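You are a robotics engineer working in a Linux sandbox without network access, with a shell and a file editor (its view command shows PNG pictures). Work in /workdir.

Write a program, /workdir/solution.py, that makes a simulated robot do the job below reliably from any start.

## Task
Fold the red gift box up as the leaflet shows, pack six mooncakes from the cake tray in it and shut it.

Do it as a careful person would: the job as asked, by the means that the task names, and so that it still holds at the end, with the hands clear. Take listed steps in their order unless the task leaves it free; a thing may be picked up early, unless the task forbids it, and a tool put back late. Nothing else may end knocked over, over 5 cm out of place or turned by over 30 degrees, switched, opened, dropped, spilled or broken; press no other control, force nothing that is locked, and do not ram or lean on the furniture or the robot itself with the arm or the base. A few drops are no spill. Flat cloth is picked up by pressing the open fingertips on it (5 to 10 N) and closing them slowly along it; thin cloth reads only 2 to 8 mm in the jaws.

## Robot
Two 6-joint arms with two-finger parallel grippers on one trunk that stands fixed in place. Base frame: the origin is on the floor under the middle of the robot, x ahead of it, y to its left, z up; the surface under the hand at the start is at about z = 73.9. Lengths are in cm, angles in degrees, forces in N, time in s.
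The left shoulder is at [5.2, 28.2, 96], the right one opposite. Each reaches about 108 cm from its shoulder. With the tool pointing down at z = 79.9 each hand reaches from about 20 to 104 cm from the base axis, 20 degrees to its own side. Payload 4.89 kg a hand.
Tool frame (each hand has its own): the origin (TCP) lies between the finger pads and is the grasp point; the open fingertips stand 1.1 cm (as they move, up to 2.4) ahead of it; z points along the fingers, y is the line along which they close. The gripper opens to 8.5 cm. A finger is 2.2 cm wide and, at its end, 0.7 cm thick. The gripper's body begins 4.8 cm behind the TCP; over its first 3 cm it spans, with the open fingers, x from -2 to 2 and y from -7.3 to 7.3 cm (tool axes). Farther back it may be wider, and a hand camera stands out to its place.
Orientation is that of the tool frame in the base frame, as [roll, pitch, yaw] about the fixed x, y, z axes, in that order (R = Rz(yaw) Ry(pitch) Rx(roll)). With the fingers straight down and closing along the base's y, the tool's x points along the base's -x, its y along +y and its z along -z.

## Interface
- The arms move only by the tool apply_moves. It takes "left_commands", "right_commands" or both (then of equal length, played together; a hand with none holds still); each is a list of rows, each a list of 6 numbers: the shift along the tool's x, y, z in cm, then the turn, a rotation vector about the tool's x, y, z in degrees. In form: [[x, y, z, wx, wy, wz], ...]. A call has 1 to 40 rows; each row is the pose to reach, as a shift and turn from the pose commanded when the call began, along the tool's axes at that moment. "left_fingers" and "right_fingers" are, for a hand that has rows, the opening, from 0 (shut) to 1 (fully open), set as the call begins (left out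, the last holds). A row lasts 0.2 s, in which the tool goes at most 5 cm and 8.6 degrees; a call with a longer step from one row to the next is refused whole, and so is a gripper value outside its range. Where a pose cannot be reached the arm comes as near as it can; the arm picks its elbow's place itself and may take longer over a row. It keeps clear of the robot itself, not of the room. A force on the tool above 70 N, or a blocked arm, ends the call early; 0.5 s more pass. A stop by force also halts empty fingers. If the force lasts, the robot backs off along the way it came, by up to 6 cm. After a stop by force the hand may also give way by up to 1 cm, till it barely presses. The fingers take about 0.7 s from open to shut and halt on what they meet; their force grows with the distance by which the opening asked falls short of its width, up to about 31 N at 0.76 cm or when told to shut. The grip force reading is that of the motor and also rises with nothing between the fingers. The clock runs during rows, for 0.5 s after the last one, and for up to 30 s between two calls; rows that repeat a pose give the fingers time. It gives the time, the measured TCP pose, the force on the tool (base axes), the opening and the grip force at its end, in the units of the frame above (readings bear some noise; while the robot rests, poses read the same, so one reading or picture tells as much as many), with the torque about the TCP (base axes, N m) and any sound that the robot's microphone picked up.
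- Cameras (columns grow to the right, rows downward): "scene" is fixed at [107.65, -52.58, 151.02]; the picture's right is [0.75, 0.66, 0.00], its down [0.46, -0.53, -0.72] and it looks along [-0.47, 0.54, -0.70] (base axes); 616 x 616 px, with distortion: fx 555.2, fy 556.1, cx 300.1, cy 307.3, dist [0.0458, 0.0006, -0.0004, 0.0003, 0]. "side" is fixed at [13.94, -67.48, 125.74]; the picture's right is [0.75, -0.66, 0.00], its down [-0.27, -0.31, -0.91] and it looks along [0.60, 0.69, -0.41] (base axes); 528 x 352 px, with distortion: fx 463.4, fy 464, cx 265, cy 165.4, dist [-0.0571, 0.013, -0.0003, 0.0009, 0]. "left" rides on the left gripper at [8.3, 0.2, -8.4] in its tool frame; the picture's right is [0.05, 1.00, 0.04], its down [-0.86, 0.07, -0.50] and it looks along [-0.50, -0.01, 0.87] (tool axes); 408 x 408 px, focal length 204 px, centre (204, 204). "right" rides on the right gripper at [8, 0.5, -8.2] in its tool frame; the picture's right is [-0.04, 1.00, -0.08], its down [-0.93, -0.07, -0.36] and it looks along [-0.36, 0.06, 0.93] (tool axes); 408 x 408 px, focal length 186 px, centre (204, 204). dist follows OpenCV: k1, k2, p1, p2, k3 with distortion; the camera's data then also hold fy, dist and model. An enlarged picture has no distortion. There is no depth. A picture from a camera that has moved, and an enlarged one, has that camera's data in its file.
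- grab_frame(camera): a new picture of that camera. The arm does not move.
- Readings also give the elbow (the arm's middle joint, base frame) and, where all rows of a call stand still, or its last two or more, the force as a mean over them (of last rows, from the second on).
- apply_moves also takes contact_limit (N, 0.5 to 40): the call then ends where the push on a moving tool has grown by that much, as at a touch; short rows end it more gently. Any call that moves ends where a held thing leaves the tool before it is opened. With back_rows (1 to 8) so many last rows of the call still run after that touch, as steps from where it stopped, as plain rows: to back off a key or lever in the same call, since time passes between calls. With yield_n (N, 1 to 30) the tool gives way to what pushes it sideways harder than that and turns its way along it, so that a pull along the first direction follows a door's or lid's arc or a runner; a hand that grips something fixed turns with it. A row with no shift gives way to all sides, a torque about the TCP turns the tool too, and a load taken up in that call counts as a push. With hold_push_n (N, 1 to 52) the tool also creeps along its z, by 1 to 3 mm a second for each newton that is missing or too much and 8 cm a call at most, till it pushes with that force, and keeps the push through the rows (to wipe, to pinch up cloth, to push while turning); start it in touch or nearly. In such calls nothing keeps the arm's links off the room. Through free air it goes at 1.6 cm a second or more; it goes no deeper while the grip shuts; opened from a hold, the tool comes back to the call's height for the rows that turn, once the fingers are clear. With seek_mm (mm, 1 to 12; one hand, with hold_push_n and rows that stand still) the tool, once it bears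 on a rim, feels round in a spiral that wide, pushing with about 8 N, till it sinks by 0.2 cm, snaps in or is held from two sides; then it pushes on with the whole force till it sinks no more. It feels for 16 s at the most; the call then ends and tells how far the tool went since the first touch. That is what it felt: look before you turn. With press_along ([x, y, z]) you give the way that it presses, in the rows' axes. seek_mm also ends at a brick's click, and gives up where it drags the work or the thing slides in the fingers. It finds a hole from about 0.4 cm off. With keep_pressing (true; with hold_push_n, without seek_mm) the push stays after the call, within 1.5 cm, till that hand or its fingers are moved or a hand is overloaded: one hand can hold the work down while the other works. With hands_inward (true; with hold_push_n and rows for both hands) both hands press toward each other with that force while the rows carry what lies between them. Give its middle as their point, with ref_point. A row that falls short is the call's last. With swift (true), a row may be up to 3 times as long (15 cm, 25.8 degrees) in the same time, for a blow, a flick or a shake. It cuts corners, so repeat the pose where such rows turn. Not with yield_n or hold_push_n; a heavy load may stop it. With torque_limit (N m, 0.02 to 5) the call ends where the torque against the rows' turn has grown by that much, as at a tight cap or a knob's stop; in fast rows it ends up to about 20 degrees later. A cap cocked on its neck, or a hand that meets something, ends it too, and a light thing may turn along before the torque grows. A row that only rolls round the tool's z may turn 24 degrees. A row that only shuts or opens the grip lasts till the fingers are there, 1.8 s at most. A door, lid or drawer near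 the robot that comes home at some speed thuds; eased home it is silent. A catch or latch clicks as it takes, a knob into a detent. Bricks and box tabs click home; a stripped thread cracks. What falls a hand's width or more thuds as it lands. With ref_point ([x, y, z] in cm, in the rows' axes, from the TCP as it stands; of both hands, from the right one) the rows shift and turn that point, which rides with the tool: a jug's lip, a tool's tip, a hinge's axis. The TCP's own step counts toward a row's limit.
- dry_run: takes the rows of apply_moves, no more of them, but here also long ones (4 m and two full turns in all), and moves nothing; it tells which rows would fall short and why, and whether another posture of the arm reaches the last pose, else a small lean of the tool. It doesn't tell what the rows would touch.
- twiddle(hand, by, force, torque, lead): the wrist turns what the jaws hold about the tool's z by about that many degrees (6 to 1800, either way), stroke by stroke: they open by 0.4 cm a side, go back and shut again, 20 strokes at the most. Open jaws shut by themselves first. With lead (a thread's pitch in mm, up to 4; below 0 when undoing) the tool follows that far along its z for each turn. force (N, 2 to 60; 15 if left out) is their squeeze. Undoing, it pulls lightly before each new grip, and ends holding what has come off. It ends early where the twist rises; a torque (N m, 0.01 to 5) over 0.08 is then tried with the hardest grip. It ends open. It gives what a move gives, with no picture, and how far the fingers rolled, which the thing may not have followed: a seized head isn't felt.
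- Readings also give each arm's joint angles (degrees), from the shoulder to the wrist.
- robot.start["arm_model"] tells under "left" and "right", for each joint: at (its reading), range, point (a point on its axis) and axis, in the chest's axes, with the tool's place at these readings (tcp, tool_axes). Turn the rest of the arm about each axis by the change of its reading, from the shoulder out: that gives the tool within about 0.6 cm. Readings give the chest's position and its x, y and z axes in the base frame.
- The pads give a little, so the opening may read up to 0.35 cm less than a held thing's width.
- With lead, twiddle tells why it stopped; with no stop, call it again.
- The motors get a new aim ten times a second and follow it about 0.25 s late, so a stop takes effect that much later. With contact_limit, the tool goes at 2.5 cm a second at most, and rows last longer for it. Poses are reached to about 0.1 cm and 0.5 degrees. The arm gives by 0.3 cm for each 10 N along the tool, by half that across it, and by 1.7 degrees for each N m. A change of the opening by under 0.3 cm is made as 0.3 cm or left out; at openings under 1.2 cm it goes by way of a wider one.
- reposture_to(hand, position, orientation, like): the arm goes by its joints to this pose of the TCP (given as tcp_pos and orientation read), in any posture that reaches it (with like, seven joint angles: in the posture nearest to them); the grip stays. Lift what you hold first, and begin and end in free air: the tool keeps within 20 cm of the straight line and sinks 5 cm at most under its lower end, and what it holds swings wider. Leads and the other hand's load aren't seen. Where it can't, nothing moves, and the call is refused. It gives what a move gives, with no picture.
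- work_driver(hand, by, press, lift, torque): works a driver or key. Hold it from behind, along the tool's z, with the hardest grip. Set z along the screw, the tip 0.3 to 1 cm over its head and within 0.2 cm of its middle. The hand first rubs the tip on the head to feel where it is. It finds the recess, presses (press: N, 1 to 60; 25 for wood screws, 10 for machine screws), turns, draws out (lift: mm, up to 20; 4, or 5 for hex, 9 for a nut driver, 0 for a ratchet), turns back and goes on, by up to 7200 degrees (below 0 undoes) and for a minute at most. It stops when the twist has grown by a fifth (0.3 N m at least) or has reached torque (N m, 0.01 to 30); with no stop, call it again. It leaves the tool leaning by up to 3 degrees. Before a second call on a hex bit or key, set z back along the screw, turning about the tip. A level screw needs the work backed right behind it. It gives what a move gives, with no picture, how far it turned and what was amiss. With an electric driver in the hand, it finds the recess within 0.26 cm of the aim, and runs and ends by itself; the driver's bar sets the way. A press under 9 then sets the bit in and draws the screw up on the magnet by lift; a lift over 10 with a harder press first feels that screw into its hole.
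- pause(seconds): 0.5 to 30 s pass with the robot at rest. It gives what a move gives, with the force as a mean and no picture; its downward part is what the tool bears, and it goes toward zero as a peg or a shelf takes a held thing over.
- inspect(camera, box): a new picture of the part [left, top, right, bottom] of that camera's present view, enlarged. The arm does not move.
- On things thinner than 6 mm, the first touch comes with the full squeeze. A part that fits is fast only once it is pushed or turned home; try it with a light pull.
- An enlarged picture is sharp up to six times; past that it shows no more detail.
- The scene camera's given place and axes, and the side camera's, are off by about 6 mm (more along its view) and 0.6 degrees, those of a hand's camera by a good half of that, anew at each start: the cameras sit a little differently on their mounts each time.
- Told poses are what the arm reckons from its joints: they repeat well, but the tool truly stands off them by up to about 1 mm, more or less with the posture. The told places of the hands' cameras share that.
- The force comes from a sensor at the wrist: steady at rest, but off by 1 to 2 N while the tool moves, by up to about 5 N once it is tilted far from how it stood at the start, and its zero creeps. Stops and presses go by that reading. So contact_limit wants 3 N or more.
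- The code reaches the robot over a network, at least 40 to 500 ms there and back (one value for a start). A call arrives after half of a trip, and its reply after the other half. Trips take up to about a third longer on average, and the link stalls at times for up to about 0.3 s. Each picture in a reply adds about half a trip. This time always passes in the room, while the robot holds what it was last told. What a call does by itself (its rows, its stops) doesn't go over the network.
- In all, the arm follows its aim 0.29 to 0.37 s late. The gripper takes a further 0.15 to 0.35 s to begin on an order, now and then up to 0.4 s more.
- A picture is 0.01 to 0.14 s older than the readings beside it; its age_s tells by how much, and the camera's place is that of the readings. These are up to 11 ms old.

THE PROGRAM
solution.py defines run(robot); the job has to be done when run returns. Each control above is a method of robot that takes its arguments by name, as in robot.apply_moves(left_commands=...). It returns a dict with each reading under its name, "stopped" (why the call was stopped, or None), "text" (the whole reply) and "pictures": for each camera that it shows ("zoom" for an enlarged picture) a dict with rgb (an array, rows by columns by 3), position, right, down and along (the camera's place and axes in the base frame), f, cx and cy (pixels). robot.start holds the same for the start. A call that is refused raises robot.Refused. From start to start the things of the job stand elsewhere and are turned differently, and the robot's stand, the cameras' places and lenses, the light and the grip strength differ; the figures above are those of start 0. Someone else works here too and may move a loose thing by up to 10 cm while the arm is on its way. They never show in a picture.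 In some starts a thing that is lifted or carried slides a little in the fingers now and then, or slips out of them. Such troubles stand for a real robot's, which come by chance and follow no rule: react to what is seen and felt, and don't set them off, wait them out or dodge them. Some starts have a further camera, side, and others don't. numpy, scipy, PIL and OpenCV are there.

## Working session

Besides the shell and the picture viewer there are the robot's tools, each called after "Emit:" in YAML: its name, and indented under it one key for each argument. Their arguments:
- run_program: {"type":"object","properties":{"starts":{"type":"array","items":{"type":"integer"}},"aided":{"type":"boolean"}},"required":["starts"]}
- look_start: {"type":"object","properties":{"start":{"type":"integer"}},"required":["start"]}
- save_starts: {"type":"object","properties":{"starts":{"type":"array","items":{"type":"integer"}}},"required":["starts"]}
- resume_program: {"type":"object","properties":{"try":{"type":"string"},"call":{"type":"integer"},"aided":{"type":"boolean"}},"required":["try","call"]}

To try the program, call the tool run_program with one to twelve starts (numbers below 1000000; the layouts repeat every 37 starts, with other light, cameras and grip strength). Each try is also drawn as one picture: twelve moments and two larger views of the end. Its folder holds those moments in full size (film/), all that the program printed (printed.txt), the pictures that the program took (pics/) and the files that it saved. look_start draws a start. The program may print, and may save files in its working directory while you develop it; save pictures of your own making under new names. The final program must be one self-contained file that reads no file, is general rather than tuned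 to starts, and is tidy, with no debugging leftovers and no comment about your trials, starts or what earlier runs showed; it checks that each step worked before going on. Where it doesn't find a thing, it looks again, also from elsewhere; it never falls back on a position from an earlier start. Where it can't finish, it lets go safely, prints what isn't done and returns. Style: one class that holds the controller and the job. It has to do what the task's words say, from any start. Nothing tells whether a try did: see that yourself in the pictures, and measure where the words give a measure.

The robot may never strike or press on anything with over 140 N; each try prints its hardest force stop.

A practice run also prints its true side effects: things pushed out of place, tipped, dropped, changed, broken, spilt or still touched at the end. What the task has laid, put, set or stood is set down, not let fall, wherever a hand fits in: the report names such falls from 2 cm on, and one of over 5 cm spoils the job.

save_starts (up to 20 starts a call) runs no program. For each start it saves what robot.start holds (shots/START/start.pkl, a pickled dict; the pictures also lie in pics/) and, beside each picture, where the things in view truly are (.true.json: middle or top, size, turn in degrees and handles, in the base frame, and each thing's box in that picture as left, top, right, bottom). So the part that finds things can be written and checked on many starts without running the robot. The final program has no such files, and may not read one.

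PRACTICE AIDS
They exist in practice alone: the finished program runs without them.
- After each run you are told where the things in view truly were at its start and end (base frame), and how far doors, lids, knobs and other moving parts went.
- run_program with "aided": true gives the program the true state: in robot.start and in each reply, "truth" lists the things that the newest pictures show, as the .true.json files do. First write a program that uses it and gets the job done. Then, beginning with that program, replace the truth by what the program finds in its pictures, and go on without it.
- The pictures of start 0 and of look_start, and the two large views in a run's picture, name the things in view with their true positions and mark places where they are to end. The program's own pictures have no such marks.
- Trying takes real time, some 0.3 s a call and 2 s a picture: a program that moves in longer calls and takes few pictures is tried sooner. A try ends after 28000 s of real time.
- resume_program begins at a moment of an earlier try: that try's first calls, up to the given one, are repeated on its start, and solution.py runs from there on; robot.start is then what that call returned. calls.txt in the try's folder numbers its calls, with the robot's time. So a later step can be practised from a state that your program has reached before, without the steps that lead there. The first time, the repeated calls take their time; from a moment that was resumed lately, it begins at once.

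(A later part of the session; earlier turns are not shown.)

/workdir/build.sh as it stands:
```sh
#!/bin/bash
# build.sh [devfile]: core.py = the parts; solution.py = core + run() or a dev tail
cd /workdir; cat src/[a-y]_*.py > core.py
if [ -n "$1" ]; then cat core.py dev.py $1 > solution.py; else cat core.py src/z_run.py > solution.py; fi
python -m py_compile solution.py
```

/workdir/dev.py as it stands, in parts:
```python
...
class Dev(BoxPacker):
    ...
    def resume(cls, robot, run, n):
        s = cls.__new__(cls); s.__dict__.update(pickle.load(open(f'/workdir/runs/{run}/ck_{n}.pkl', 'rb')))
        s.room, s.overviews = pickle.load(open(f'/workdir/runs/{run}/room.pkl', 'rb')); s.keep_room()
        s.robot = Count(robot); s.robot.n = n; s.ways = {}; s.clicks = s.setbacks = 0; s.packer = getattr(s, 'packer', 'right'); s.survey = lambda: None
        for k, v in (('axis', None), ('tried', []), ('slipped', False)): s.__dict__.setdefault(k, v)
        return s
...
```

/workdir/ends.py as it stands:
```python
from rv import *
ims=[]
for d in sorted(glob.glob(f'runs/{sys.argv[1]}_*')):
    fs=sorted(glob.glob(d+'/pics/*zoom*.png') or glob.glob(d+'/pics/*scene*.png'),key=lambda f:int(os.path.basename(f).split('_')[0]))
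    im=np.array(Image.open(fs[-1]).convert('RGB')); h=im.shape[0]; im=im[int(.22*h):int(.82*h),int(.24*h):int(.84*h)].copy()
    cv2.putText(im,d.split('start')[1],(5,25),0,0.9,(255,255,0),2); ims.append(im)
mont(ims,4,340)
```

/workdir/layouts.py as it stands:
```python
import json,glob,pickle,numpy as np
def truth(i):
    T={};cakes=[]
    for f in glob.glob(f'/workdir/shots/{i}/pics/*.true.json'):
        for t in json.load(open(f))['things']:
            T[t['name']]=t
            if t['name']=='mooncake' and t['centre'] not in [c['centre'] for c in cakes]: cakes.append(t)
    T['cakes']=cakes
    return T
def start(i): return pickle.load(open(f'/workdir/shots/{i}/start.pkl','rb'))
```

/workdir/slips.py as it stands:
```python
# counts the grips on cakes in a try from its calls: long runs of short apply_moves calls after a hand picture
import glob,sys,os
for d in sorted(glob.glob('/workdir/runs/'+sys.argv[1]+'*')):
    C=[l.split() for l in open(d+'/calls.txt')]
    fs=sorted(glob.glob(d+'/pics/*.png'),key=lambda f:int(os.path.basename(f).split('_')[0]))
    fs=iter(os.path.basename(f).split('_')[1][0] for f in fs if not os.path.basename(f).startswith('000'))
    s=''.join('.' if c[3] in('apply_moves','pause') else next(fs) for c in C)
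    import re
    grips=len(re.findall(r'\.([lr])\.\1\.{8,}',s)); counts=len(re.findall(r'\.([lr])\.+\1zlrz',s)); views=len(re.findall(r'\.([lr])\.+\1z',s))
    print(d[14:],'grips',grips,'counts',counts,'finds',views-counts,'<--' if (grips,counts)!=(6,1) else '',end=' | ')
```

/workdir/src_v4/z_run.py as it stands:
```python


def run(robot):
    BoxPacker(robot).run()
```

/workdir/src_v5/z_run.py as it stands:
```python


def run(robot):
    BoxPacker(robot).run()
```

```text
truly, at the start (base frame, cm): red gift box middle [82.0, 3.6, 74.7], turned 4.0 degrees; mooncake middle [99.1, -40.3, 76.4], turned -95.0 degrees; red gift box inside top [82.0, 3.8, 74.8], turned 4.0 degrees; mooncake middle [86.2, -30.3, 76.4], turned -97.0 degrees; mooncake middle [90.6, -37.5, 76.4], turned 46.0 degrees; mooncake middle [96.1, -32.9, 76.4], turned 63.0 degrees; mooncake middle [92.7, -44.1, 76.4], turned 2.0 degrees; mooncake middle [90.6, -26.1, 76.4], turned -122.0 degrees; red gift box left back ear middle [69.1, 12.4, 74.7], turned to 0.0 degrees (shut 90.0, open 0.0); red gift box left lid wing middle [69.2, 22.3, 74.7], turned to 0.0 degrees (shut 90.0, open 0.0); red gift box left side middle [69.8, 2.7, 74.7], turned to 0.0 degrees (shut 90.0, open 0.0); red gift box left front ear middle [70.6, -7.2, 74.7], turned to -0.0 degrees (shut 90.0, open 0.0); red gift box back wall middle [81.2, 13.4, 74.7], turned to -0.0 degrees (shut 90.0, open 0.0); red gift box lid middle [80.5, 22.9, 74.7], turned to 0.0 degrees (shut 90.0, open 0.0); red gift box lid flap middle [79.8, 31.9, 74.7], turned to 0.0 degrees (shut 90.0, open 0.0); red gift box front wall middle [82.8, -6.1, 74.7], turned to -0.0 degrees (shut 90.0, open 0.0)
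truly, at the end (base frame, cm): red gift box middle [75.3, -6.2, 74.7], turned -6.0 degrees; mooncake middle [81.0, -4.1, 76.2], turned -67.0 degrees; red gift box inside top [75.4, -6.1, 74.8], turned -6.0 degrees; mooncake middle [80.6, -9.5, 76.2], turned -103.0 degrees; mooncake middle [75.6, -3.6, 76.2], turned 57.0 degrees; mooncake middle [75.2, -8.9, 76.2], turned 40.0 degrees; mooncake middle [70.1, -3.1, 76.2], turned -100.0 degrees; mooncake middle [69.8, -8.5, 76.2], turned -5.0 degrees; red gift box left front ear middle [68.0, -12.5, 77.3], turned to 89.6 degrees (shut 90.0, open 0.0); red gift box left back ear middle [69.2, 1.3, 77.3], turned to 91.5 degrees (shut 90.0, open 0.0); red gift box wall top middle [74.7, -13.2, 79.9], turned to 90.5 degrees (shut 90.0, open 0.0); red gift box front wall middle [74.6, -13.4, 77.3], turned to 89.5 degrees (shut 90.0, open 0.0); red gift box lid flap middle [74.7, -12.5, 78.4], turned to 90.1 degrees (shut 90.0, open 0.0); red gift box inner wall middle [74.7, -12.9, 77.3], turned to 88.7 degrees (shut 90.0, open 0.0); red gift box back wall middle [76.0, 1.1, 77.3], turned to 87.7 degrees (shut 90.0, open 0.0); red gift box left lid wing middle [66.2, -5.2, 78.3], turned to 91.9 degrees (shut 90.0, open 0.0)
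truly, parts that move: red gift box left back ear turns from 90 (shut) to 0 (open) degrees: 0 at the start, -44 to 170.2 on the way, 91.5 at the end; red gift box left lid wing turns from 90 (shut) to 0 (open) degrees: 0 at the start, -0.4 to 172 on the way, 91.9 at the end; red gift box left side turns from 90 (shut) to 0 (open) degrees: 0 at the start, 0 to 155.9 on the way, 89.4 at the end; red gift box left front ear turns from 90 (shut) to 0 (open) degrees: -0 at the start, -44 to 171.9 on the way, 89.6 at the end; red gift box back wall turns from 90 (shut) to 0 (open) degrees: -0 at the start, -0.1 to 90.5 on the way, 87.7 at the end; red gift box lid turns from 90 (shut) to 0 (open) degrees: 0 at the start, -0.6 to 89.3 on the way, 89.3 at the end; red gift box lid flap turns from 90 (shut) to 0 (open) degrees: 0 at the start, 0 to 159.4 on the way, 90.1 at the end; red gift box front wall turns from 90 (shut) to 0 (open) degrees: -0 at the start, -0 to 90.5 on the way, 89.5 at the end
The box is folded, packed with six mooncakes and shut.

start 4104: the program ran to its end; ended at 1201 s after 711 calls; force stops 0; side effects: none; picture: runs/080_start4104/film.png
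truly, at the start (base frame, cm): red gift box middle [76.4, 26.9, 73.8], turned 18.0 degrees; mooncake middle [72.1, -12.9, 75.4], turned -58.0 degrees; red gift box inside top [76.3, 27.0, 73.9], turned 18.0 degrees; mooncake middle [74.7, -4.8, 75.4], turned -73.0 degrees; mooncake middle [78.7, -18.1, 75.4], turned -3.0 degrees; mooncake middle [72.8, -19.7, 75.4], turned 126.0 degrees; mooncake middle [79.9, -11.3, 75.4], turned -175.0 degrees; mooncake middle [68.8, -4.9, 75.4], turned -101.0 degrees; cake tray middle [74.7, -12.0, 74.2], turned 21.0 degrees; red gift box left back ear middle [61.8, 32.4, 73.8], turned to 0.0 degrees (shut 90.0, open 0.0); red gift box left side middle [64.8, 23.1, 73.8], turned to 0.0 degrees (shut 90.0, open 0.0); red gift box left front ear middle [67.8, 13.7, 73.8], turned to -0.0 degrees (shut 90.0, open 0.0); red gift box left lid wing middle [59.6, 42.1, 73.8], turned to 0.0 degrees (shut 90.0, open 0.0); red gift box back wall middle [73.4, 36.2, 73.8], turned to -0.0 degrees (shut 90.0, open 0.0); red gift box lid middle [70.4, 45.2, 73.8], turned to 0.0 degrees (shut 90.0, open 0.0); red gift box front wall middle [79.4, 17.5, 73.8], turned to -0.0 degrees (shut 90.0, open 0.0)
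truly, at the end (base frame, cm): red gift box middle [69.2, 22.8, 73.8], turned 11.0 degrees; mooncake middle [74.2, 26.5, 75.3], turned 39.0 degrees; red gift box inside top [69.2, 22.9, 73.9], turned 11.0 degrees; mooncake middle [75.3, 21.2, 75.3], turned -104.0 degrees; mooncake middle [69.0, 25.5, 75.3], turned -76.0 degrees; mooncake middle [70.0, 20.0, 75.3], turned -177.0 degrees; mooncake middle [63.5, 24.3, 75.3], turned -62.0 degrees; mooncake middle [64.8, 19.0, 75.3], turned 124.0 degrees; red gift box left back ear middle [61.2, 28.2, 76.4], turned to 92.3 degrees (shut 90.0, open 0.0); red gift box back wall middle [67.8, 29.9, 76.4], turned to 87.8 degrees (shut 90.0, open 0.0); cake tray middle [74.7, -12.0, 74.2], turned 21.0 degrees; red gift box left lid wing middle [60.2, 21.1, 77.3], turned to 91.1 degrees (shut 90.0, open 0.0); red gift box right back ear middle [74.6, 30.8, 76.4], turned to 92.3 degrees (shut 90.0, open 0.0); red gift box left side middle [59.8, 20.9, 76.4], turned to 89.6 degrees (shut 90.0, open 0.0); red gift box lid middle [69.1, 23.3, 79.3], turned to 89.8 degrees (shut 90.0, open 0.0); red gift box right lid wing middle [78.2, 24.7, 77.3], turned to 91.1 degrees (shut 90.0, open 0.0)
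truly, parts that move: red gift box left back ear turns from 90 (shut) to 0 (open) degrees: 0 at the start, -46.8 to 172 on the way, 92.3 at the end; red gift box left side turns from 90 (shut) to 0 (open) degrees: 0 at the start, 0 to 156.5 on the way, 89.6 at the end; red gift box left front ear turns from 90 (shut) to 0 (open) degrees: -0 at the start, -45.6 to 171.6 on the way, 89.6 at the end; red gift box left lid wing turns from 90 (shut) to 0 (open) degrees: 0 at the start, -0.2 to 172 on the way, 91.1 at the end; red gift box back wall turns from 90 (shut) to 0 (open) degrees: -0 at the start, -0.4 to 90.5 on the way, 87.8 at the end; red gift box lid turns from 90 (shut) to 0 (open) degrees: 0 at the start, -0.5 to 89.8 on the way, 89.8 at the end; red gift box front wall turns from 90 (shut) to 0 (open) degrees: -0 at the start, -0 to 90.5 on the way, 89.5 at the end; red gift box right side turns from 90 (shut) to 0 (open) degrees: 0 at the start, 0 to 154.2 on the way, 89.6 at the end
The box is folded, packed with six mooncakes and shut.

start 4105: the program ran to its end; ended at 1128 s after 657 calls; force stops 0; side effects: none; picture: runs/080_start4105/film.png
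truly, at the start (base frame, cm): red gift box middle [65.2, 11.6, 74.4], turned 11.0 degrees; mooncake middle [62.6, -34.5, 76.1], turned 122.0 degrees; red gift box inside top [65.2, 11.7, 74.5], turned 11.0 degrees; mooncake middle [70.2, -27.7, 76.1], turned -34.0 degrees; mooncake middle [68.6, -34.4, 76.1], turned 129.0 degrees; mooncake middle [64.2, -28.3, 76.1], turned 158.0 degrees; mooncake middle [76.6, -36.9, 76.1], turned 50.0 degrees; mooncake middle [77.1, -30.0, 76.1], turned -57.0 degrees; red gift box left side middle [53.2, 9.3, 74.4], turned to 0.0 degrees (shut 90.0, open 0.0); red gift box left back ear middle [51.4, 18.9, 74.4], turned to 0.0 degrees (shut 90.0, open 0.0); red gift box left front ear middle [55.0, -0.4, 74.4], turned to -0.0 degrees (shut 90.0, open 0.0); red gift box back wall middle [63.4, 21.2, 74.4], turned to -0.0 degrees (shut 90.0, open 0.0); red gift box front wall middle [67.0, 1.9, 74.4], turned to -0.0 degrees (shut 90.0, open 0.0); red gift box wall top middle [67.5, -0.9, 74.4], turned to -0.0 degrees (shut 90.0, open 0.0); red gift box inner wall middle [68.0, -3.6, 74.4], turned to -0.0 degrees (shut 90.0, open 0.0); red gift box left lid wing middle [50.5, 28.8, 74.4], turned to 0.0 degrees (shut 90.0, open 0.0)
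truly, at the end (base frame, cm): red gift box middle [62.4, 11.9, 74.4], turned 1.0 degrees; mooncake middle [67.7, 14.8, 75.8], turned 158.0 degrees; red gift box inside top [62.4, 12.1, 74.5], turned 1.0 degrees; mooncake middle [67.8, 9.3, 75.8], turned -32.0 degrees; mooncake middle [62.4, 14.7, 75.8], turned -58.0 degrees; mooncake middle [62.6, 9.3, 75.8], turned 121.0 degrees; mooncake middle [56.9, 14.5, 75.8], turned 130.0 degrees; mooncake middle [57.0, 9.2, 75.8], turned 50.0 degrees; red gift box left back ear middle [55.5, 18.7, 77.0], turned to 92.0 degrees (shut 90.0, open 0.0); cake tray middle [69.7, -32.8, 74.8], turned -104.0 degrees; red gift box back wall middle [62.4, 19.2, 77.0], turned to 87.8 degrees (shut 90.0, open 0.0); red gift box left lid wing middle [53.2, 12.0, 77.7], turned to 91.0 degrees (shut 90.0, open 0.0); red gift box left side middle [52.8, 11.9, 77.0], turned to 89.5 degrees (shut 90.0, open 0.0); red gift box left front ear middle [55.8, 4.9, 77.0], turned to 89.6 degrees (shut 90.0, open 0.0); red gift box lid middle [62.4, 12.5, 79.7], turned to 90.8 degrees (shut 90.0, open 0.0); red gift box wall top middle [62.5, 4.9, 79.5], turned to 93.8 degrees (shut 90.0, open 0.0)
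truly, parts that move: red gift box left side turns from 90 (shut) to 0 (open) degrees: 0 at the start, 0 to 157.7 on the way, 89.5 at the end; red gift box left back ear turns from 90 (shut) to 0 (open) degrees: 0 at the start, -51 to 171.1 on the way, 92 at the end; red gift box left front ear turns from 90 (shut) to 0 (open) degrees: -0 at the start, -51.1 to 170.1 on the way, 89.6 at the end; red gift box back wall turns from 90 (shut) to 0 (open) degrees: -0 at the start, -0.4 to 90.5 on the way, 87.8 at the end; red gift box front wall turns from 90 (shut) to 0 (open) degrees: -0 at the start, -0 to 90.5 on the way, 89.5 at the end; red gift box wall top turns from 90 (shut) to 0 (open) degrees: -0 at the start, -0 to 102.2 on the way, 93.8 at the end; red gift box inner wall turns from 90 (shut) to 0 (open) degrees: -0 at the start, -0 to 106.7 on the way, 85.4 at the end; red gift box left lid wing turns from 90 (shut) to 0 (open) degrees: 0 at the start, 0 to 172 on the way, 91 at the end
The box is folded, packed with six mooncakes and shut.
```

```bash
cd /workdir && ./build.sh && grep -E "TROUBLE|SLIP|FAILED|OFF" runs/080_*/log.txt | cut -c1-200; python slips.py 080; python ends.py 080; time python mc.py 10 0 1 12 14 15 16 17 18 19 33 34 35
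```

```text
runs/080_start4086/log.txt:   SLIP? cake gone 499
runs/080_start4103/log.txt:   SLIP? cake gone 254
080_start4070 grips 6 counts 1 finds 1  | 080_start4071 grips 6 counts 1 finds 1  | 080_start4082 grips 6 counts 1 finds 2  | 080_start4084 grips 6 counts 1 finds 1  | 080_start4085 grips 6 counts 1 finds 2  | 080_start4086 grips 6 counts 2 finds 2 <-- | 080_start4087 grips 6 counts 1 finds 1  | 080_start4088 grips 6 counts 1 finds 1  | 080_start4089 grips 6 counts 1 finds 1  | 080_start4103 grips 6 counts 2 finds 2 <-- | 080_start4104 grips 6 counts 1 finds 1  | 080_start4105 grips 6 counts 1 finds 1  | 36 layouts; missing [36]
120 tries 120 ok; slides [ 7 63 42  7  1]
real	3m6.518s
user	6m1.551s
sys	0m5.603s
```

View /workdir/v/m.png

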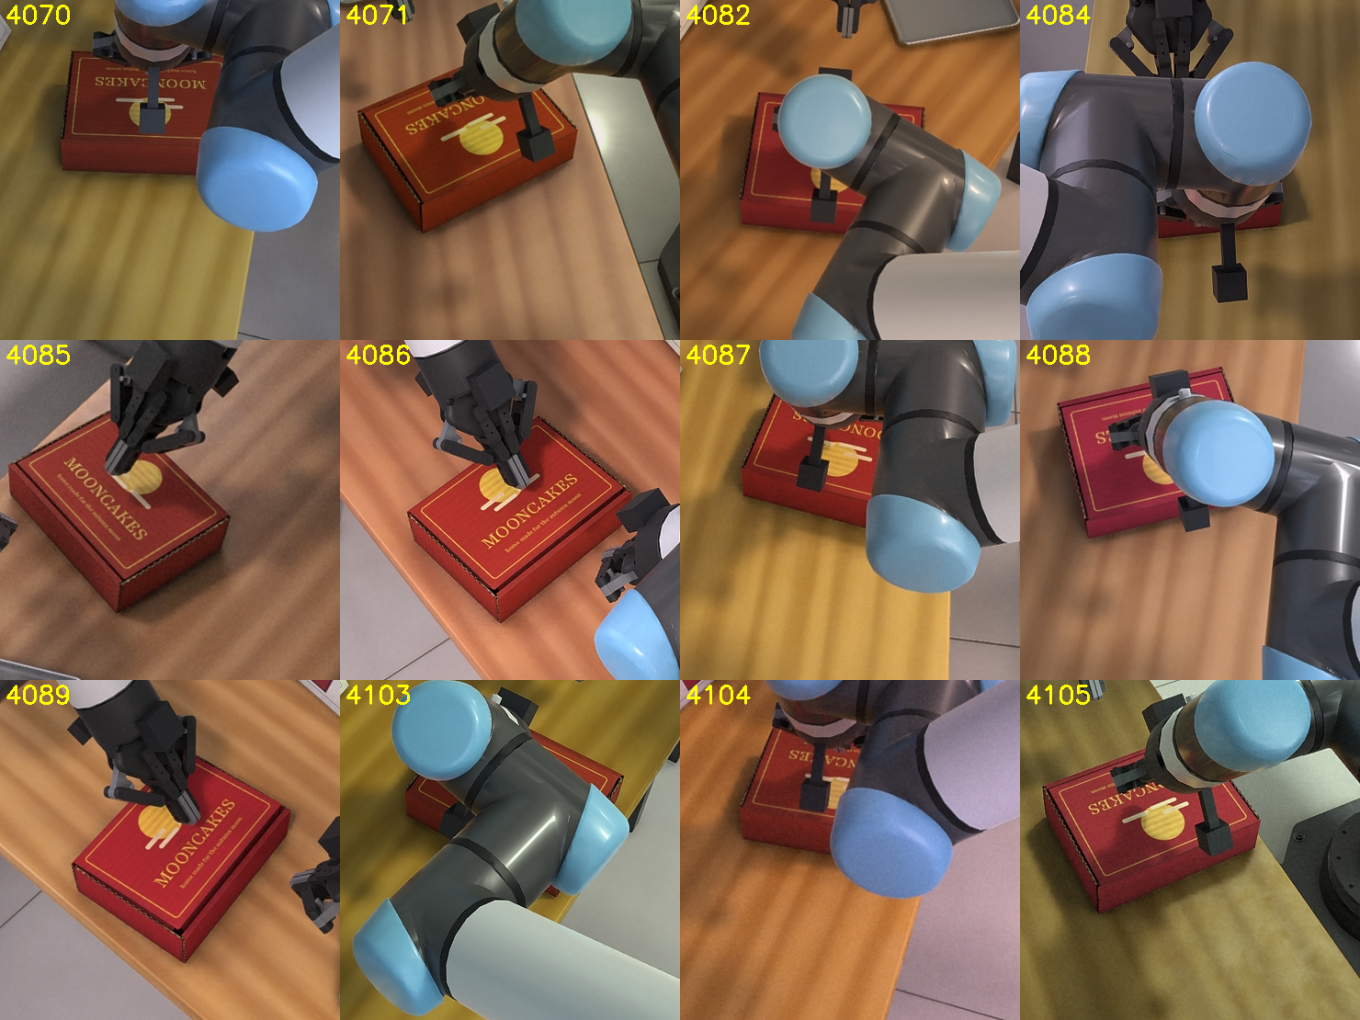

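```bash
cd /workdir && grep -B6 -A12 "SLIP" runs/080_start4086/log.txt | cut -c1-160; grep -B6 -A12 "SLIP" runs/080_start4103/log.txt | cut -c1-160
```

```text
   look 495 [72.99 13.36  6.11]  102/110 93/97 97/97 bw=28
== choose call 495 t 839.1
   lid [('l', [-90.0, -0.0, 35.0]), ('r', [90.0, -0.0, -35.0])] [2.]
   pick [ 70.2  -35.39   0.4 ] (np.int64(45), 0) None
   spot 497 1
   spot 499 1
   SLIP? cake gone 499
   look 508 [72.96 13.3   5.97]  114/124 232/244 67/67 bw=28
   spot 508 4
   count: empty 2 astray []
== choose call 508 t 856.9
   lid [('l', [-90.0, -0.0, 35.0]), ('r', [90.0, -0.0, -35.0])] [2.]
   spot 513 2
   pick [ 72.19 -32.17   0.4 ] (np.int64(105), 0) None
   spot 515 2
   spot 517 2
   STOP 585 stopped in row 3 (right hand): the held thing left the tool; the commanded pose is now the measured one
   grip right 4.0 1.1 [-5.4   2.8   0.15] 45.0 lean 0
== lay call 595 t 988.4
   lid [('l', [-90.0, -0.0, 35.0]), ('r', [90.0, -0.0, -35.0])] [2.]
   spot 250 6
   size [4.15 2.5 ]
   pick [ 99.01 -40.31   0.4 ] (np.int64(45), 12) None
   spot 252 3
   spot 254 2
   SLIP? cake gone 254
   look 263 [75.4  -6.27 -5.34]  51/59 165/173 245/259 bw=29
   spot 263 1
   count: empty 6 astray []
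== choose call 263 t 533.3
   lid [('l', [-90.0, -0.0, 35.0]), ('r', [90.0, -0.0, -35.0])] [2.]
   spot 268 6
   size [4.17 2.49]
   pick [ 90.64 -26.13   0.4 ] (np.int64(-15), 0) None
   spot 270 2
   spot 272 2
   grip right 4.12 1.1 [5.4  2.8  0.15] 45.0 lean 0
== lay call 329 t 650.7
```

```bash
cd /workdir && cat > r6.py <<'E'
def run(robot):
    Dev.resume(robot, '078_start3002', 257).run()
E
./build.sh r6.py && sed -n 255,260p runs/078_start3002/calls.txt | cut -c1-120
```

```text
255 412.7 s grab_frame
256 412.7 s grab_frame
257 412.8 s inspect
258 416.4 s apply_moves
259 417.3 s apply_moves
260 417.3 s grab_frame
```

Emit:
resume_program:
  try: "078_start3002"
  call: 257
  aided: false

```text
start 3002: the program ran to its end; ended at 1177 s after 557 calls; force stops 0; side effects: none; picture: runs/081_start3002/film.png
truly, at the start (base frame, cm): red gift box middle [80.3, 32.7, 73.5], turned 56.0 degrees; mooncake middle [80.0, -4.1, 75.1], turned -104.0 degrees; red gift box inside top [80.2, 32.8, 73.6], turned 56.0 degrees; mooncake middle [95.8, -7.9, 75.1], turned -27.0 degrees; mooncake middle [89.4, -9.4, 75.1], turned 49.0 degrees; mooncake middle [83.0, -9.5, 75.1], turned 160.0 degrees; mooncake middle [94.0, -1.7, 75.1], turned 123.0 degrees; mooncake middle [87.9, -2.3, 75.1], turned -134.0 degrees; red gift box lid middle [64.3, 43.4, 73.5], turned to -0.0 degrees (shut 90.0, open 0.0); red gift box back wall middle [72.1, 38.2, 73.5], turned to -0.0 degrees (shut 90.0, open 0.0); red gift box left lid wing middle [57.7, 34.3, 73.5], turned to 0.0 degrees (shut 90.0, open 0.0); red gift box left back ear middle [65.4, 28.0, 73.5], turned to 0.0 degrees (shut 90.0, open 0.0); red gift box right lid wing middle [70.2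, 53.0, 73.5], turned to 0.0 degrees (shut 90.0, open 0.0); red gift box lid flap middle [56.8, 48.4, 73.5], turned to -0.0 degrees (shut 90.0, open 0.0); red gift box right back ear middle [79.0, 48.3, 73.5], turned to 0.0 degrees (shut 90.0, open 0.0); red gift box left side middle [73.5, 22.6, 73.5], turned to 0.0 degrees (shut 90.0, open 0.0)
truly, at the end (base frame, cm): red gift box middle [76.9, 13.6, 73.5], turned 14.0 degrees; mooncake middle [81.7, 17.9, 74.9], turned -164.0 degrees; red gift box inside top [76.8, 13.7, 73.6], turned 14.0 degrees; mooncake middle [83.1, 12.2, 74.9], turned -28.0 degrees; mooncake middle [76.3, 16.4, 74.9], turned -106.0 degrees; mooncake middle [77.6, 11.0, 74.9], turned -136.0 degrees; mooncake middle [71.0, 14.9, 74.9], turned 159.0 degrees; mooncake middle [72.4, 9.8, 74.9], turned 48.0 degrees; red gift box left back ear middle [68.6, 18.7, 76.1], turned to 90.7 degrees (shut 90.0, open 0.0); red gift box back wall middle [75.1, 20.7, 76.1], turned to 87.7 degrees (shut 90.0, open 0.0); red gift box right back ear middle [81.9, 22.0, 76.1], turned to 90.6 degrees (shut 90.0, open 0.0); red gift box left lid wing middle [67.8, 11.6, 76.9], turned to 90.3 degrees (shut 90.0, open 0.0); red gift box left front ear middle [72.0, 5.2, 76.1], turned to 89.6 degrees (shut 90.0, open 0.0); red gift box left side middle [67.5, 11.3, 76.1], turned to 89.5 degrees (shut 90.0, open 0.0); red gift box lid middle [76.7, 14.2, 78.9], turned to 91.2 degrees (shut 90.0, open 0.0); red gift box wall top middle [78.5, 6.8, 78.7], turned to 90.2 degrees (shut 90.0, open 0.0)
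truly, parts that move: red gift box lid turns from 90 (shut) to 0 (open) degrees: -0 at the start, -0.4 to 91.2 on the way, 91.2 at the end; red gift box back wall turns from 90 (shut) to 0 (open) degrees: -0 at the start, -0.5 to 90.5 on the way, 87.7 at the end; red gift box left lid wing turns from 90 (shut) to 0 (open) degrees: 0 at the start, 0 to 172 on the way, 90.3 at the end; red gift box left back ear turns from 90 (shut) to 0 (open) degrees: 0 at the start, -41.2 to 171.6 on the way, 90.7 at the end; red gift box right lid wing turns from 90 (shut) to 0 (open) degrees: 0 at the start, 0 to 172 on the way, 90.4 at the end; red gift box lid flap turns from 90 (shut) to 0 (open) degrees: -0 at the start, -0 to 157 on the way, 88.5 at the end; red gift box right back ear turns from 90 (shut) to 0 (open) degrees: 0 at the start, -40.8 to 170.8 on the way, 90.6 at the end; red gift box left side turns from 90 (shut) to 0 (open) degrees: 0 at the start, 0 to 155.2 on the way, 89.5 at the end
The box is folded, packed with six mooncakes and shut.
```

```bash
cd /workdir && ./build.sh && cp solution.py final_v6.py && rm -rf src_v6 && cp -r src src_v6 && md5sum solution.py && awk 'length>130' solution.py && grep -nE "open\(|pickle|log\(|truth" solution.py; diff final_v5.py final_v6.py; python mock.py 19
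```

```text
c85fe1ccd12b5da85e0d5d664d244ec6  solution.py
490:                "tones": [np.log(red / blue), 2 * np.log(red / green), 0.7 * np.log(red + green)],
306c306
<         self.setbacks = 0  # since the last step that worked; each makes the hands give things a wider berth
---
>         self.setbacks = 0  # since the last step that worked; they vary the berth that the hands give things
415c415
<                 spare = np.minimum(spare, np.min(self.elbow_room(centres) - radii, 1) - 0.5 - 0.4 * self.setbacks)
---
>                 spare = np.minimum(spare, np.min(self.elbow_room(centres) - radii, 1) - 0.5 - 0.4 * (self.setbacks % 3))
1005,1006c1005,1006
<     def better_place(self, stages):
<         """A place within one slide from which most of the coming steps can be done, and the way to slide there."""
---
>     def better_place(self, stages, least):
>         """A place within one slide where most of the coming steps have at least so much room, and the way to slide there."""
1025,1026c1025,1026
<                 merit[alive] += np.sum((rooms > 0.3) * (5 + np.minimum(rooms, 0.8)), 0)
<                 alive = alive[rooms.min(0) > 0.3]
---
>                 merit[alive] += np.sum((rooms > least) * (5 + np.minimum(rooms, 0.8)), 0)
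>                 alive = alive[rooms.min(0) > least]
1038c1038,1040
<             move = self.better_place(stages) if slides < (6 if room < 0 else 0 if safe else 3) else None
---
>             move = self.better_place(stages, 0.3) if slides < (6 if room < 0 else 0 if safe else 3) else None
>             if not move and room < -0.3 and slides < 6:  # a tight place is better than none
>                 move = self.better_place(stages[:1], max(room + 0.3, -0.7))
19 222 480 4 | 
```

Emit:
run_program:
  starts: [5555,5592,5579,5574,5558,5586,5581,5577,5582,5570,5572,5552]
  aided: false

```text
start 5555: the program ran to its end; ended at 1109 s after 680 calls; force stops 0; side effects: none; picture: runs/082_start5555/film.png
truly, at the start (base frame, cm): red gift box middle [80.3, 32.7, 73.5], turned 56.0 degrees; mooncake middle [80.0, -4.1, 75.1], turned -104.0 degrees; red gift box inside top [80.2, 32.8, 73.6], turned 56.0 degrees; mooncake middle [95.8, -7.9, 75.1], turned -27.0 degrees; mooncake middle [89.4, -9.4, 75.1], turned 49.0 degrees; mooncake middle [83.0, -9.5, 75.1], turned 160.0 degrees; mooncake middle [94.0, -1.7, 75.1], turned 123.0 degrees; mooncake middle [87.9, -2.3, 75.1], turned -134.0 degrees; red gift box left lid wing middle [57.7, 34.3, 73.5], turned to 0.0 degrees (shut 90.0, open 0.0); red gift box left back ear middle [65.4, 28.0, 73.5], turned to 0.0 degrees (shut 90.0, open 0.0); red gift box left side middle [73.5, 22.6, 73.5], turned to 0.0 degrees (shut 90.0, open 0.0); red gift box lid middle [64.3, 43.4, 73.5], turned to -0.0 degrees (shut 90.0, open 0.0); red gift box back wall middle [72.1, 38.2, 73.5], turned to -0.0 degrees (shut 90.0, open 0.0); red gift box lid flap middle [56.8, 48.4, 73.5], turned to -0.0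 degrees (shut 90.0, open 0.0); red gift box left front ear middle [81.8, 17.1, 73.5], turned to -0.0 degrees (shut 90.0, open 0.0)
truly, at the end (base frame, cm): red gift box middle [77.4, 11.6, 73.5], turned 7.0 degrees; mooncake middle [82.6, 15.3, 74.9], turned 160.0 degrees; red gift box inside top [77.4, 11.7, 73.6], turned 7.0 degrees; mooncake middle [83.3, 9.8, 74.9], turned -64.0 degrees; mooncake middle [77.2, 14.1, 74.9], turned -113.0 degrees; mooncake middle [77.8, 8.9, 74.9], turned -127.0 degrees; mooncake middle [71.8, 13.4, 74.9], turned 167.0 degrees; mooncake middle [72.6, 8.3, 74.9], turned 57.0 degrees; red gift box left back ear middle [69.7, 17.6, 76.1], turned to 91.0 degrees (shut 90.0, open 0.0); red gift box back wall middle [76.5, 18.9, 76.1], turned to 87.7 degrees (shut 90.0, open 0.0); red gift box left front ear middle [71.6, 3.8, 76.1], turned to 89.6 degrees (shut 90.0, open 0.0); red gift box left lid wing middle [68.2, 10.6, 77.0], turned to 91.1 degrees (shut 90.0, open 0.0); red gift box left side middle [67.8, 10.4, 76.1], turned to 89.5 degrees (shut 90.0, open 0.0); red gift box right back ear middle [83.3, 19.3, 76.1], turned to 91.0 degrees (shut 90.0, open 0.0); red gift box lid middle [77.3, 12.2, 79.0], turned to 90.4 degrees (shut 90.0, open 0.0); red gift box wall top middle [78.3, 4.6, 78.7], turned to 91.2 degrees (shut 90.0, open 0.0)
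truly, parts that move: red gift box left lid wing turns from 90 (shut) to 0 (open) degrees: 0 at the start, 0 to 172 on the way, 91.1 at the end; red gift box left back ear turns from 90 (shut) to 0 (open) degrees: 0 at the start, -51.2 to 170.1 on the way, 91 at the end; red gift box left side turns from 90 (shut) to 0 (open) degrees: 0 at the start, 0 to 157.8 on the way, 89.5 at the end; red gift box lid turns from 90 (shut) to 0 (open) degrees: -0 at the start, -0.6 to 90.4 on the way, 90.4 at the end; red gift box back wall turns from 90 (shut) to 0 (open) degrees: -0 at the start, -0.6 to 90.5 on the way, 87.7 at the end; red gift box lid flap turns from 90 (shut) to 0 (open) degrees: -0 at the start, -0 to 158.3 on the way, 89.2 at the end; red gift box left front ear turns from 90 (shut) to 0 (open) degrees: -0 at the start, -51.2 to 171.4 on the way, 89.6 at the end; red gift box front wall turns from 90 (shut) to 0 (open) degrees: -0 at the start, -0 to 90.7 on the way, 89.5 at the end
The box is folded, packed with six mooncakes and shut.

start 5592: the program ran to its end; ended at 1019 s after 691 calls; force stops 0; side effects: none; picture: runs/082_start5592/film.png
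truly, at the start (base frame, cm): red gift box middle [80.3, 32.7, 73.5], turned 56.0 degrees; mooncake middle [80.0, -4.1, 75.1], turned -104.0 degrees; red gift box inside top [80.2, 32.8, 73.6], turned 56.0 degrees; mooncake middle [95.8, -7.9, 75.1], turned -27.0 degrees; mooncake middle [89.4, -9.4, 75.1], turned 49.0 degrees; mooncake middle [83.0, -9.5, 75.1], turned 160.0 degrees; mooncake middle [94.0, -1.7, 75.1], turned 123.0 degrees; mooncake middle [87.9, -2.3, 75.1], turned -134.0 degrees; red gift box left back ear middle [65.4, 28.0, 73.5], turned to 0.0 degrees (shut 90.0, open 0.0); red gift box left side middle [73.5, 22.6, 73.5], turned to 0.0 degrees (shut 90.0, open 0.0); red gift box left lid wing middle [57.7, 34.3, 73.5], turned to 0.0 degrees (shut 90.0, open 0.0); red gift box back wall middle [72.1, 38.2, 73.5], turned to -0.0 degrees (shut 90.0, open 0.0); red gift box left front ear middle [81.8, 17.1, 73.5], turned to -0.0 degrees (shut 90.0, open 0.0); red gift box lid middle [64.3, 43.4, 73.5], turned to -0.0 degrees (shut 90.0, open 0.0); red gift box front wall middle [88.5, 27.3, 73.5], turned to -0.0 degrees (shut 90.0, open 0.0); red gift box wall top middle [90.8, 25.7, 73.5], turned to -0.0 degrees (shut 90.0, open 0.0)
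truly, at the end (base frame, cm): red gift box middle [78.0, 12.9, 73.5], turned 23.0 degrees; mooncake middle [82.2, 17.8, 74.9], turned 176.0 degrees; red gift box inside top [78.0, 13.0, 73.6], turned 23.0 degrees; mooncake middle [84.4, 12.4, 74.9], turned -35.0 degrees; mooncake middle [77.2, 15.3, 74.9], turned -112.0 degrees; mooncake middle [79.1, 10.4, 74.9], turned -142.0 degrees; mooncake middle [72.0, 13.3, 74.9], turned 168.0 degrees; mooncake middle [74.3, 8.3, 74.9], turned 42.0 degrees; red gift box left back ear middle [69.0, 16.6, 76.1], turned to 90.6 degrees (shut 90.0, open 0.0); red gift box back wall middle [75.2, 19.6, 76.1], turned to 87.7 degrees (shut 90.0, open 0.0); red gift box right back ear middle [81.6, 22.0, 76.1], turned to 90.6 degrees (shut 90.0, open 0.0); red gift box left front ear middle [74.6, 3.8, 76.1], turned to 89.6 degrees (shut 90.0, open 0.0); red gift box lid middle [77.8, 13.4, 78.9], turned to 90.7 degrees (shut 90.0, open 0.0); red gift box left lid wing middle [69.5, 9.4, 76.9], turned to 90.5 degrees (shut 90.0, open 0.0); red gift box left side middle [69.2, 9.1, 76.1], turned to 89.5 degrees (shut 90.0, open 0.0); cake tray middle [88.5, -5.1, 73.9], turned 108.0 degrees
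truly, parts that move: red gift box left back ear turns from 90 (shut) to 0 (open) degrees: 0 at the start, -42.2 to 171 on the way, 90.6 at the end; red gift box left side turns from 90 (shut) to 0 (open) degrees: 0 at the start, 0 to 155.5 on the way, 89.5 at the end; red gift box left lid wing turns from 90 (shut) to 0 (open) degrees: 0 at the start, -0.2 to 172 on the way, 90.5 at the end; red gift box back wall turns from 90 (shut) to 0 (open) degrees: -0 at the start, -0.1 to 90.5 on the way, 87.7 at the end; red gift box left front ear turns from 90 (shut) to 0 (open) degrees: -0 at the start, -42.3 to 170.2 on the way, 89.6 at the end; red gift box lid turns from 90 (shut) to 0 (open) degrees: -0 at the start, -0.6 to 90.7 on the way, 90.7 at the end; red gift box front wall turns from 90 (shut) to 0 (open) degrees: -0 at the start, -0 to 90.6 on the way, 89.5 at the end; red gift box wall top turns from 90 (shut) to 0 (open) degrees: -0 at the start, -0 to 101.7 on the way, 91 at the end
The box is folded, packed with six mooncakes and shut.

start 5579: the program ran to its end; ended at 484 s after 267 calls; force stops 0; side effects: none; picture: runs/082_start5579/film.png
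truly, at the start (base frame, cm): red gift box middle [67.2, 44.7, 73.5], turned 38.0 degrees; mooncake middle [74.7, 11.2, 75.0], turned -91.0 degrees; red gift box inside top [67.1, 44.8, 73.6], turned 38.0 degrees; mooncake middle [83.5, 14.4, 75.0], turned -66.0 degrees; mooncake middle [79.8, 7.8, 75.0], turned -173.0 degrees; mooncake middle [79.2, 19.7, 75.0], turned 131.0 degrees; mooncake middle [91.9, 9.1, 75.0], turned 136.0 degrees; mooncake middle [86.7, 5.0, 75.0], turned 99.0 degrees; red gift box left side middle [57.6, 37.1, 73.5], turned to 0.0 degrees (shut 90.0, open 0.0); red gift box back wall middle [61.1, 52.4, 73.5], turned to -0.0 degrees (shut 90.0, open 0.0); red gift box left back ear middle [51.6, 44.8, 73.5], turned to 0.0 degrees (shut 90.0, open 0.0); red gift box front wall middle [73.3, 37.0, 73.5], turned to -0.0 degrees (shut 90.0, open 0.0); red gift box lid middle [55.3, 59.8, 73.5], turned to -0.0 degrees (shut 90.0, open 0.0); red gift box left lid wing middle [46.2, 53.2, 73.5], turned to 0.0 degrees (shut 90.0, open 0.0); red gift box left front ear middle [63.7, 29.4, 73.5], turned to -0.0 degrees (shut 90.0, open 0.0); red gift box wall top middle [75.0, 34.7, 73.5], turned to -0.0 degrees (shut 90.0, open 0.0)
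truly, at the end (base frame, cm): red gift box middle [63.2, 31.4, 73.5], turned 8.0 degrees; mooncake middle [74.7, 11.2, 75.0], turned -91.0 degrees; red gift box inside top [63.2, 31.5, 73.6], turned 8.0 degrees; mooncake middle [83.5, 14.4, 75.0], turned -66.0 degrees; mooncake middle [79.8, 7.8, 75.0], turned -173.0 degrees; mooncake middle [79.2, 19.7, 75.0], turned 131.0 degrees; mooncake middle [91.9, 9.1, 75.0], turned 136.0 degrees; mooncake middle [86.7, 5.0, 75.0], turned 99.0 degrees; red gift box lid middle [60.4, 50.4, 73.5], turned to 0.1 degrees (shut 90.0, open 0.0); red gift box right lid wing middle [71.5, 52.4, 73.5], turned to 0.2 degrees (shut 90.0, open 0.0); red gift box left lid wing middle [49.3, 49.2, 73.5], turned to 1.4 degrees (shut 90.0, open 0.0); red gift box lid flap middle [59.2, 59.4, 73.5], turned to 0.0 degrees (shut 90.0, open 0.0); red gift box back wall middle [61.8, 41.1, 73.5], turned to -0.1 degrees (shut 90.0, open 0.0); red gift box left back ear middle [55.5, 37.2, 76.0], turned to 92.4 degrees (shut 90.0, open 0.0); red gift box right back ear middle [69.0, 39.2, 76.0], turned to 91.6 degrees (shut 90.0, open 0.0); red gift box left side middle [53.7, 30.0, 76.1], turned to 90.8 degrees (shut 90.0, open 0.0)
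truly, parts that move: red gift box left side turns from 90 (shut) to 0 (open) degrees: 0 at the start, 0 to 157.7 on the way, 90.8 at the end; red gift box back wall turns from 90 (shut) to 0 (open) degrees: -0 at the start, -1.1 to -0 on the way, -0.1 at the end; red gift box left back ear turns from 90 (shut) to 0 (open) degrees: 0 at the start, -51.1 to 171.3 on the way, 92.4 at the end; red gift box front wall turns from 90 (shut) to 0 (open) degrees: -0 at the start, -0 to 90.5 on the way, 89.5 at the end; red gift box lid turns from 90 (shut) to 0 (open) degrees: -0 at the start, -0.3 to 0.8 on the way, 0.1 at the end; red gift box left lid wing turns from 90 (shut) to 0 (open) degrees: 0 at the start, 0 to 3 on the way, 1.4 at the end; red gift box left front ear turns from 90 (shut) to 0 (open) degrees: -0 at the start, -51.1 to 171.1 on the way, 89.6 at the end; red gift box wall top turns from 90 (shut) to 0 (open) degrees: -0 at the start, -0 to 102 on the way, 96.2 at the end
Not done, as the holding hand feels no table. Still to fold: near wing, far wing, flap, back wall, lid. Cakes still to pack: 6.

start 5574: the program ran to its end; ended at 1305 s after 845 calls; force stops 0; side effects: none; picture: runs/082_start5574/film.png
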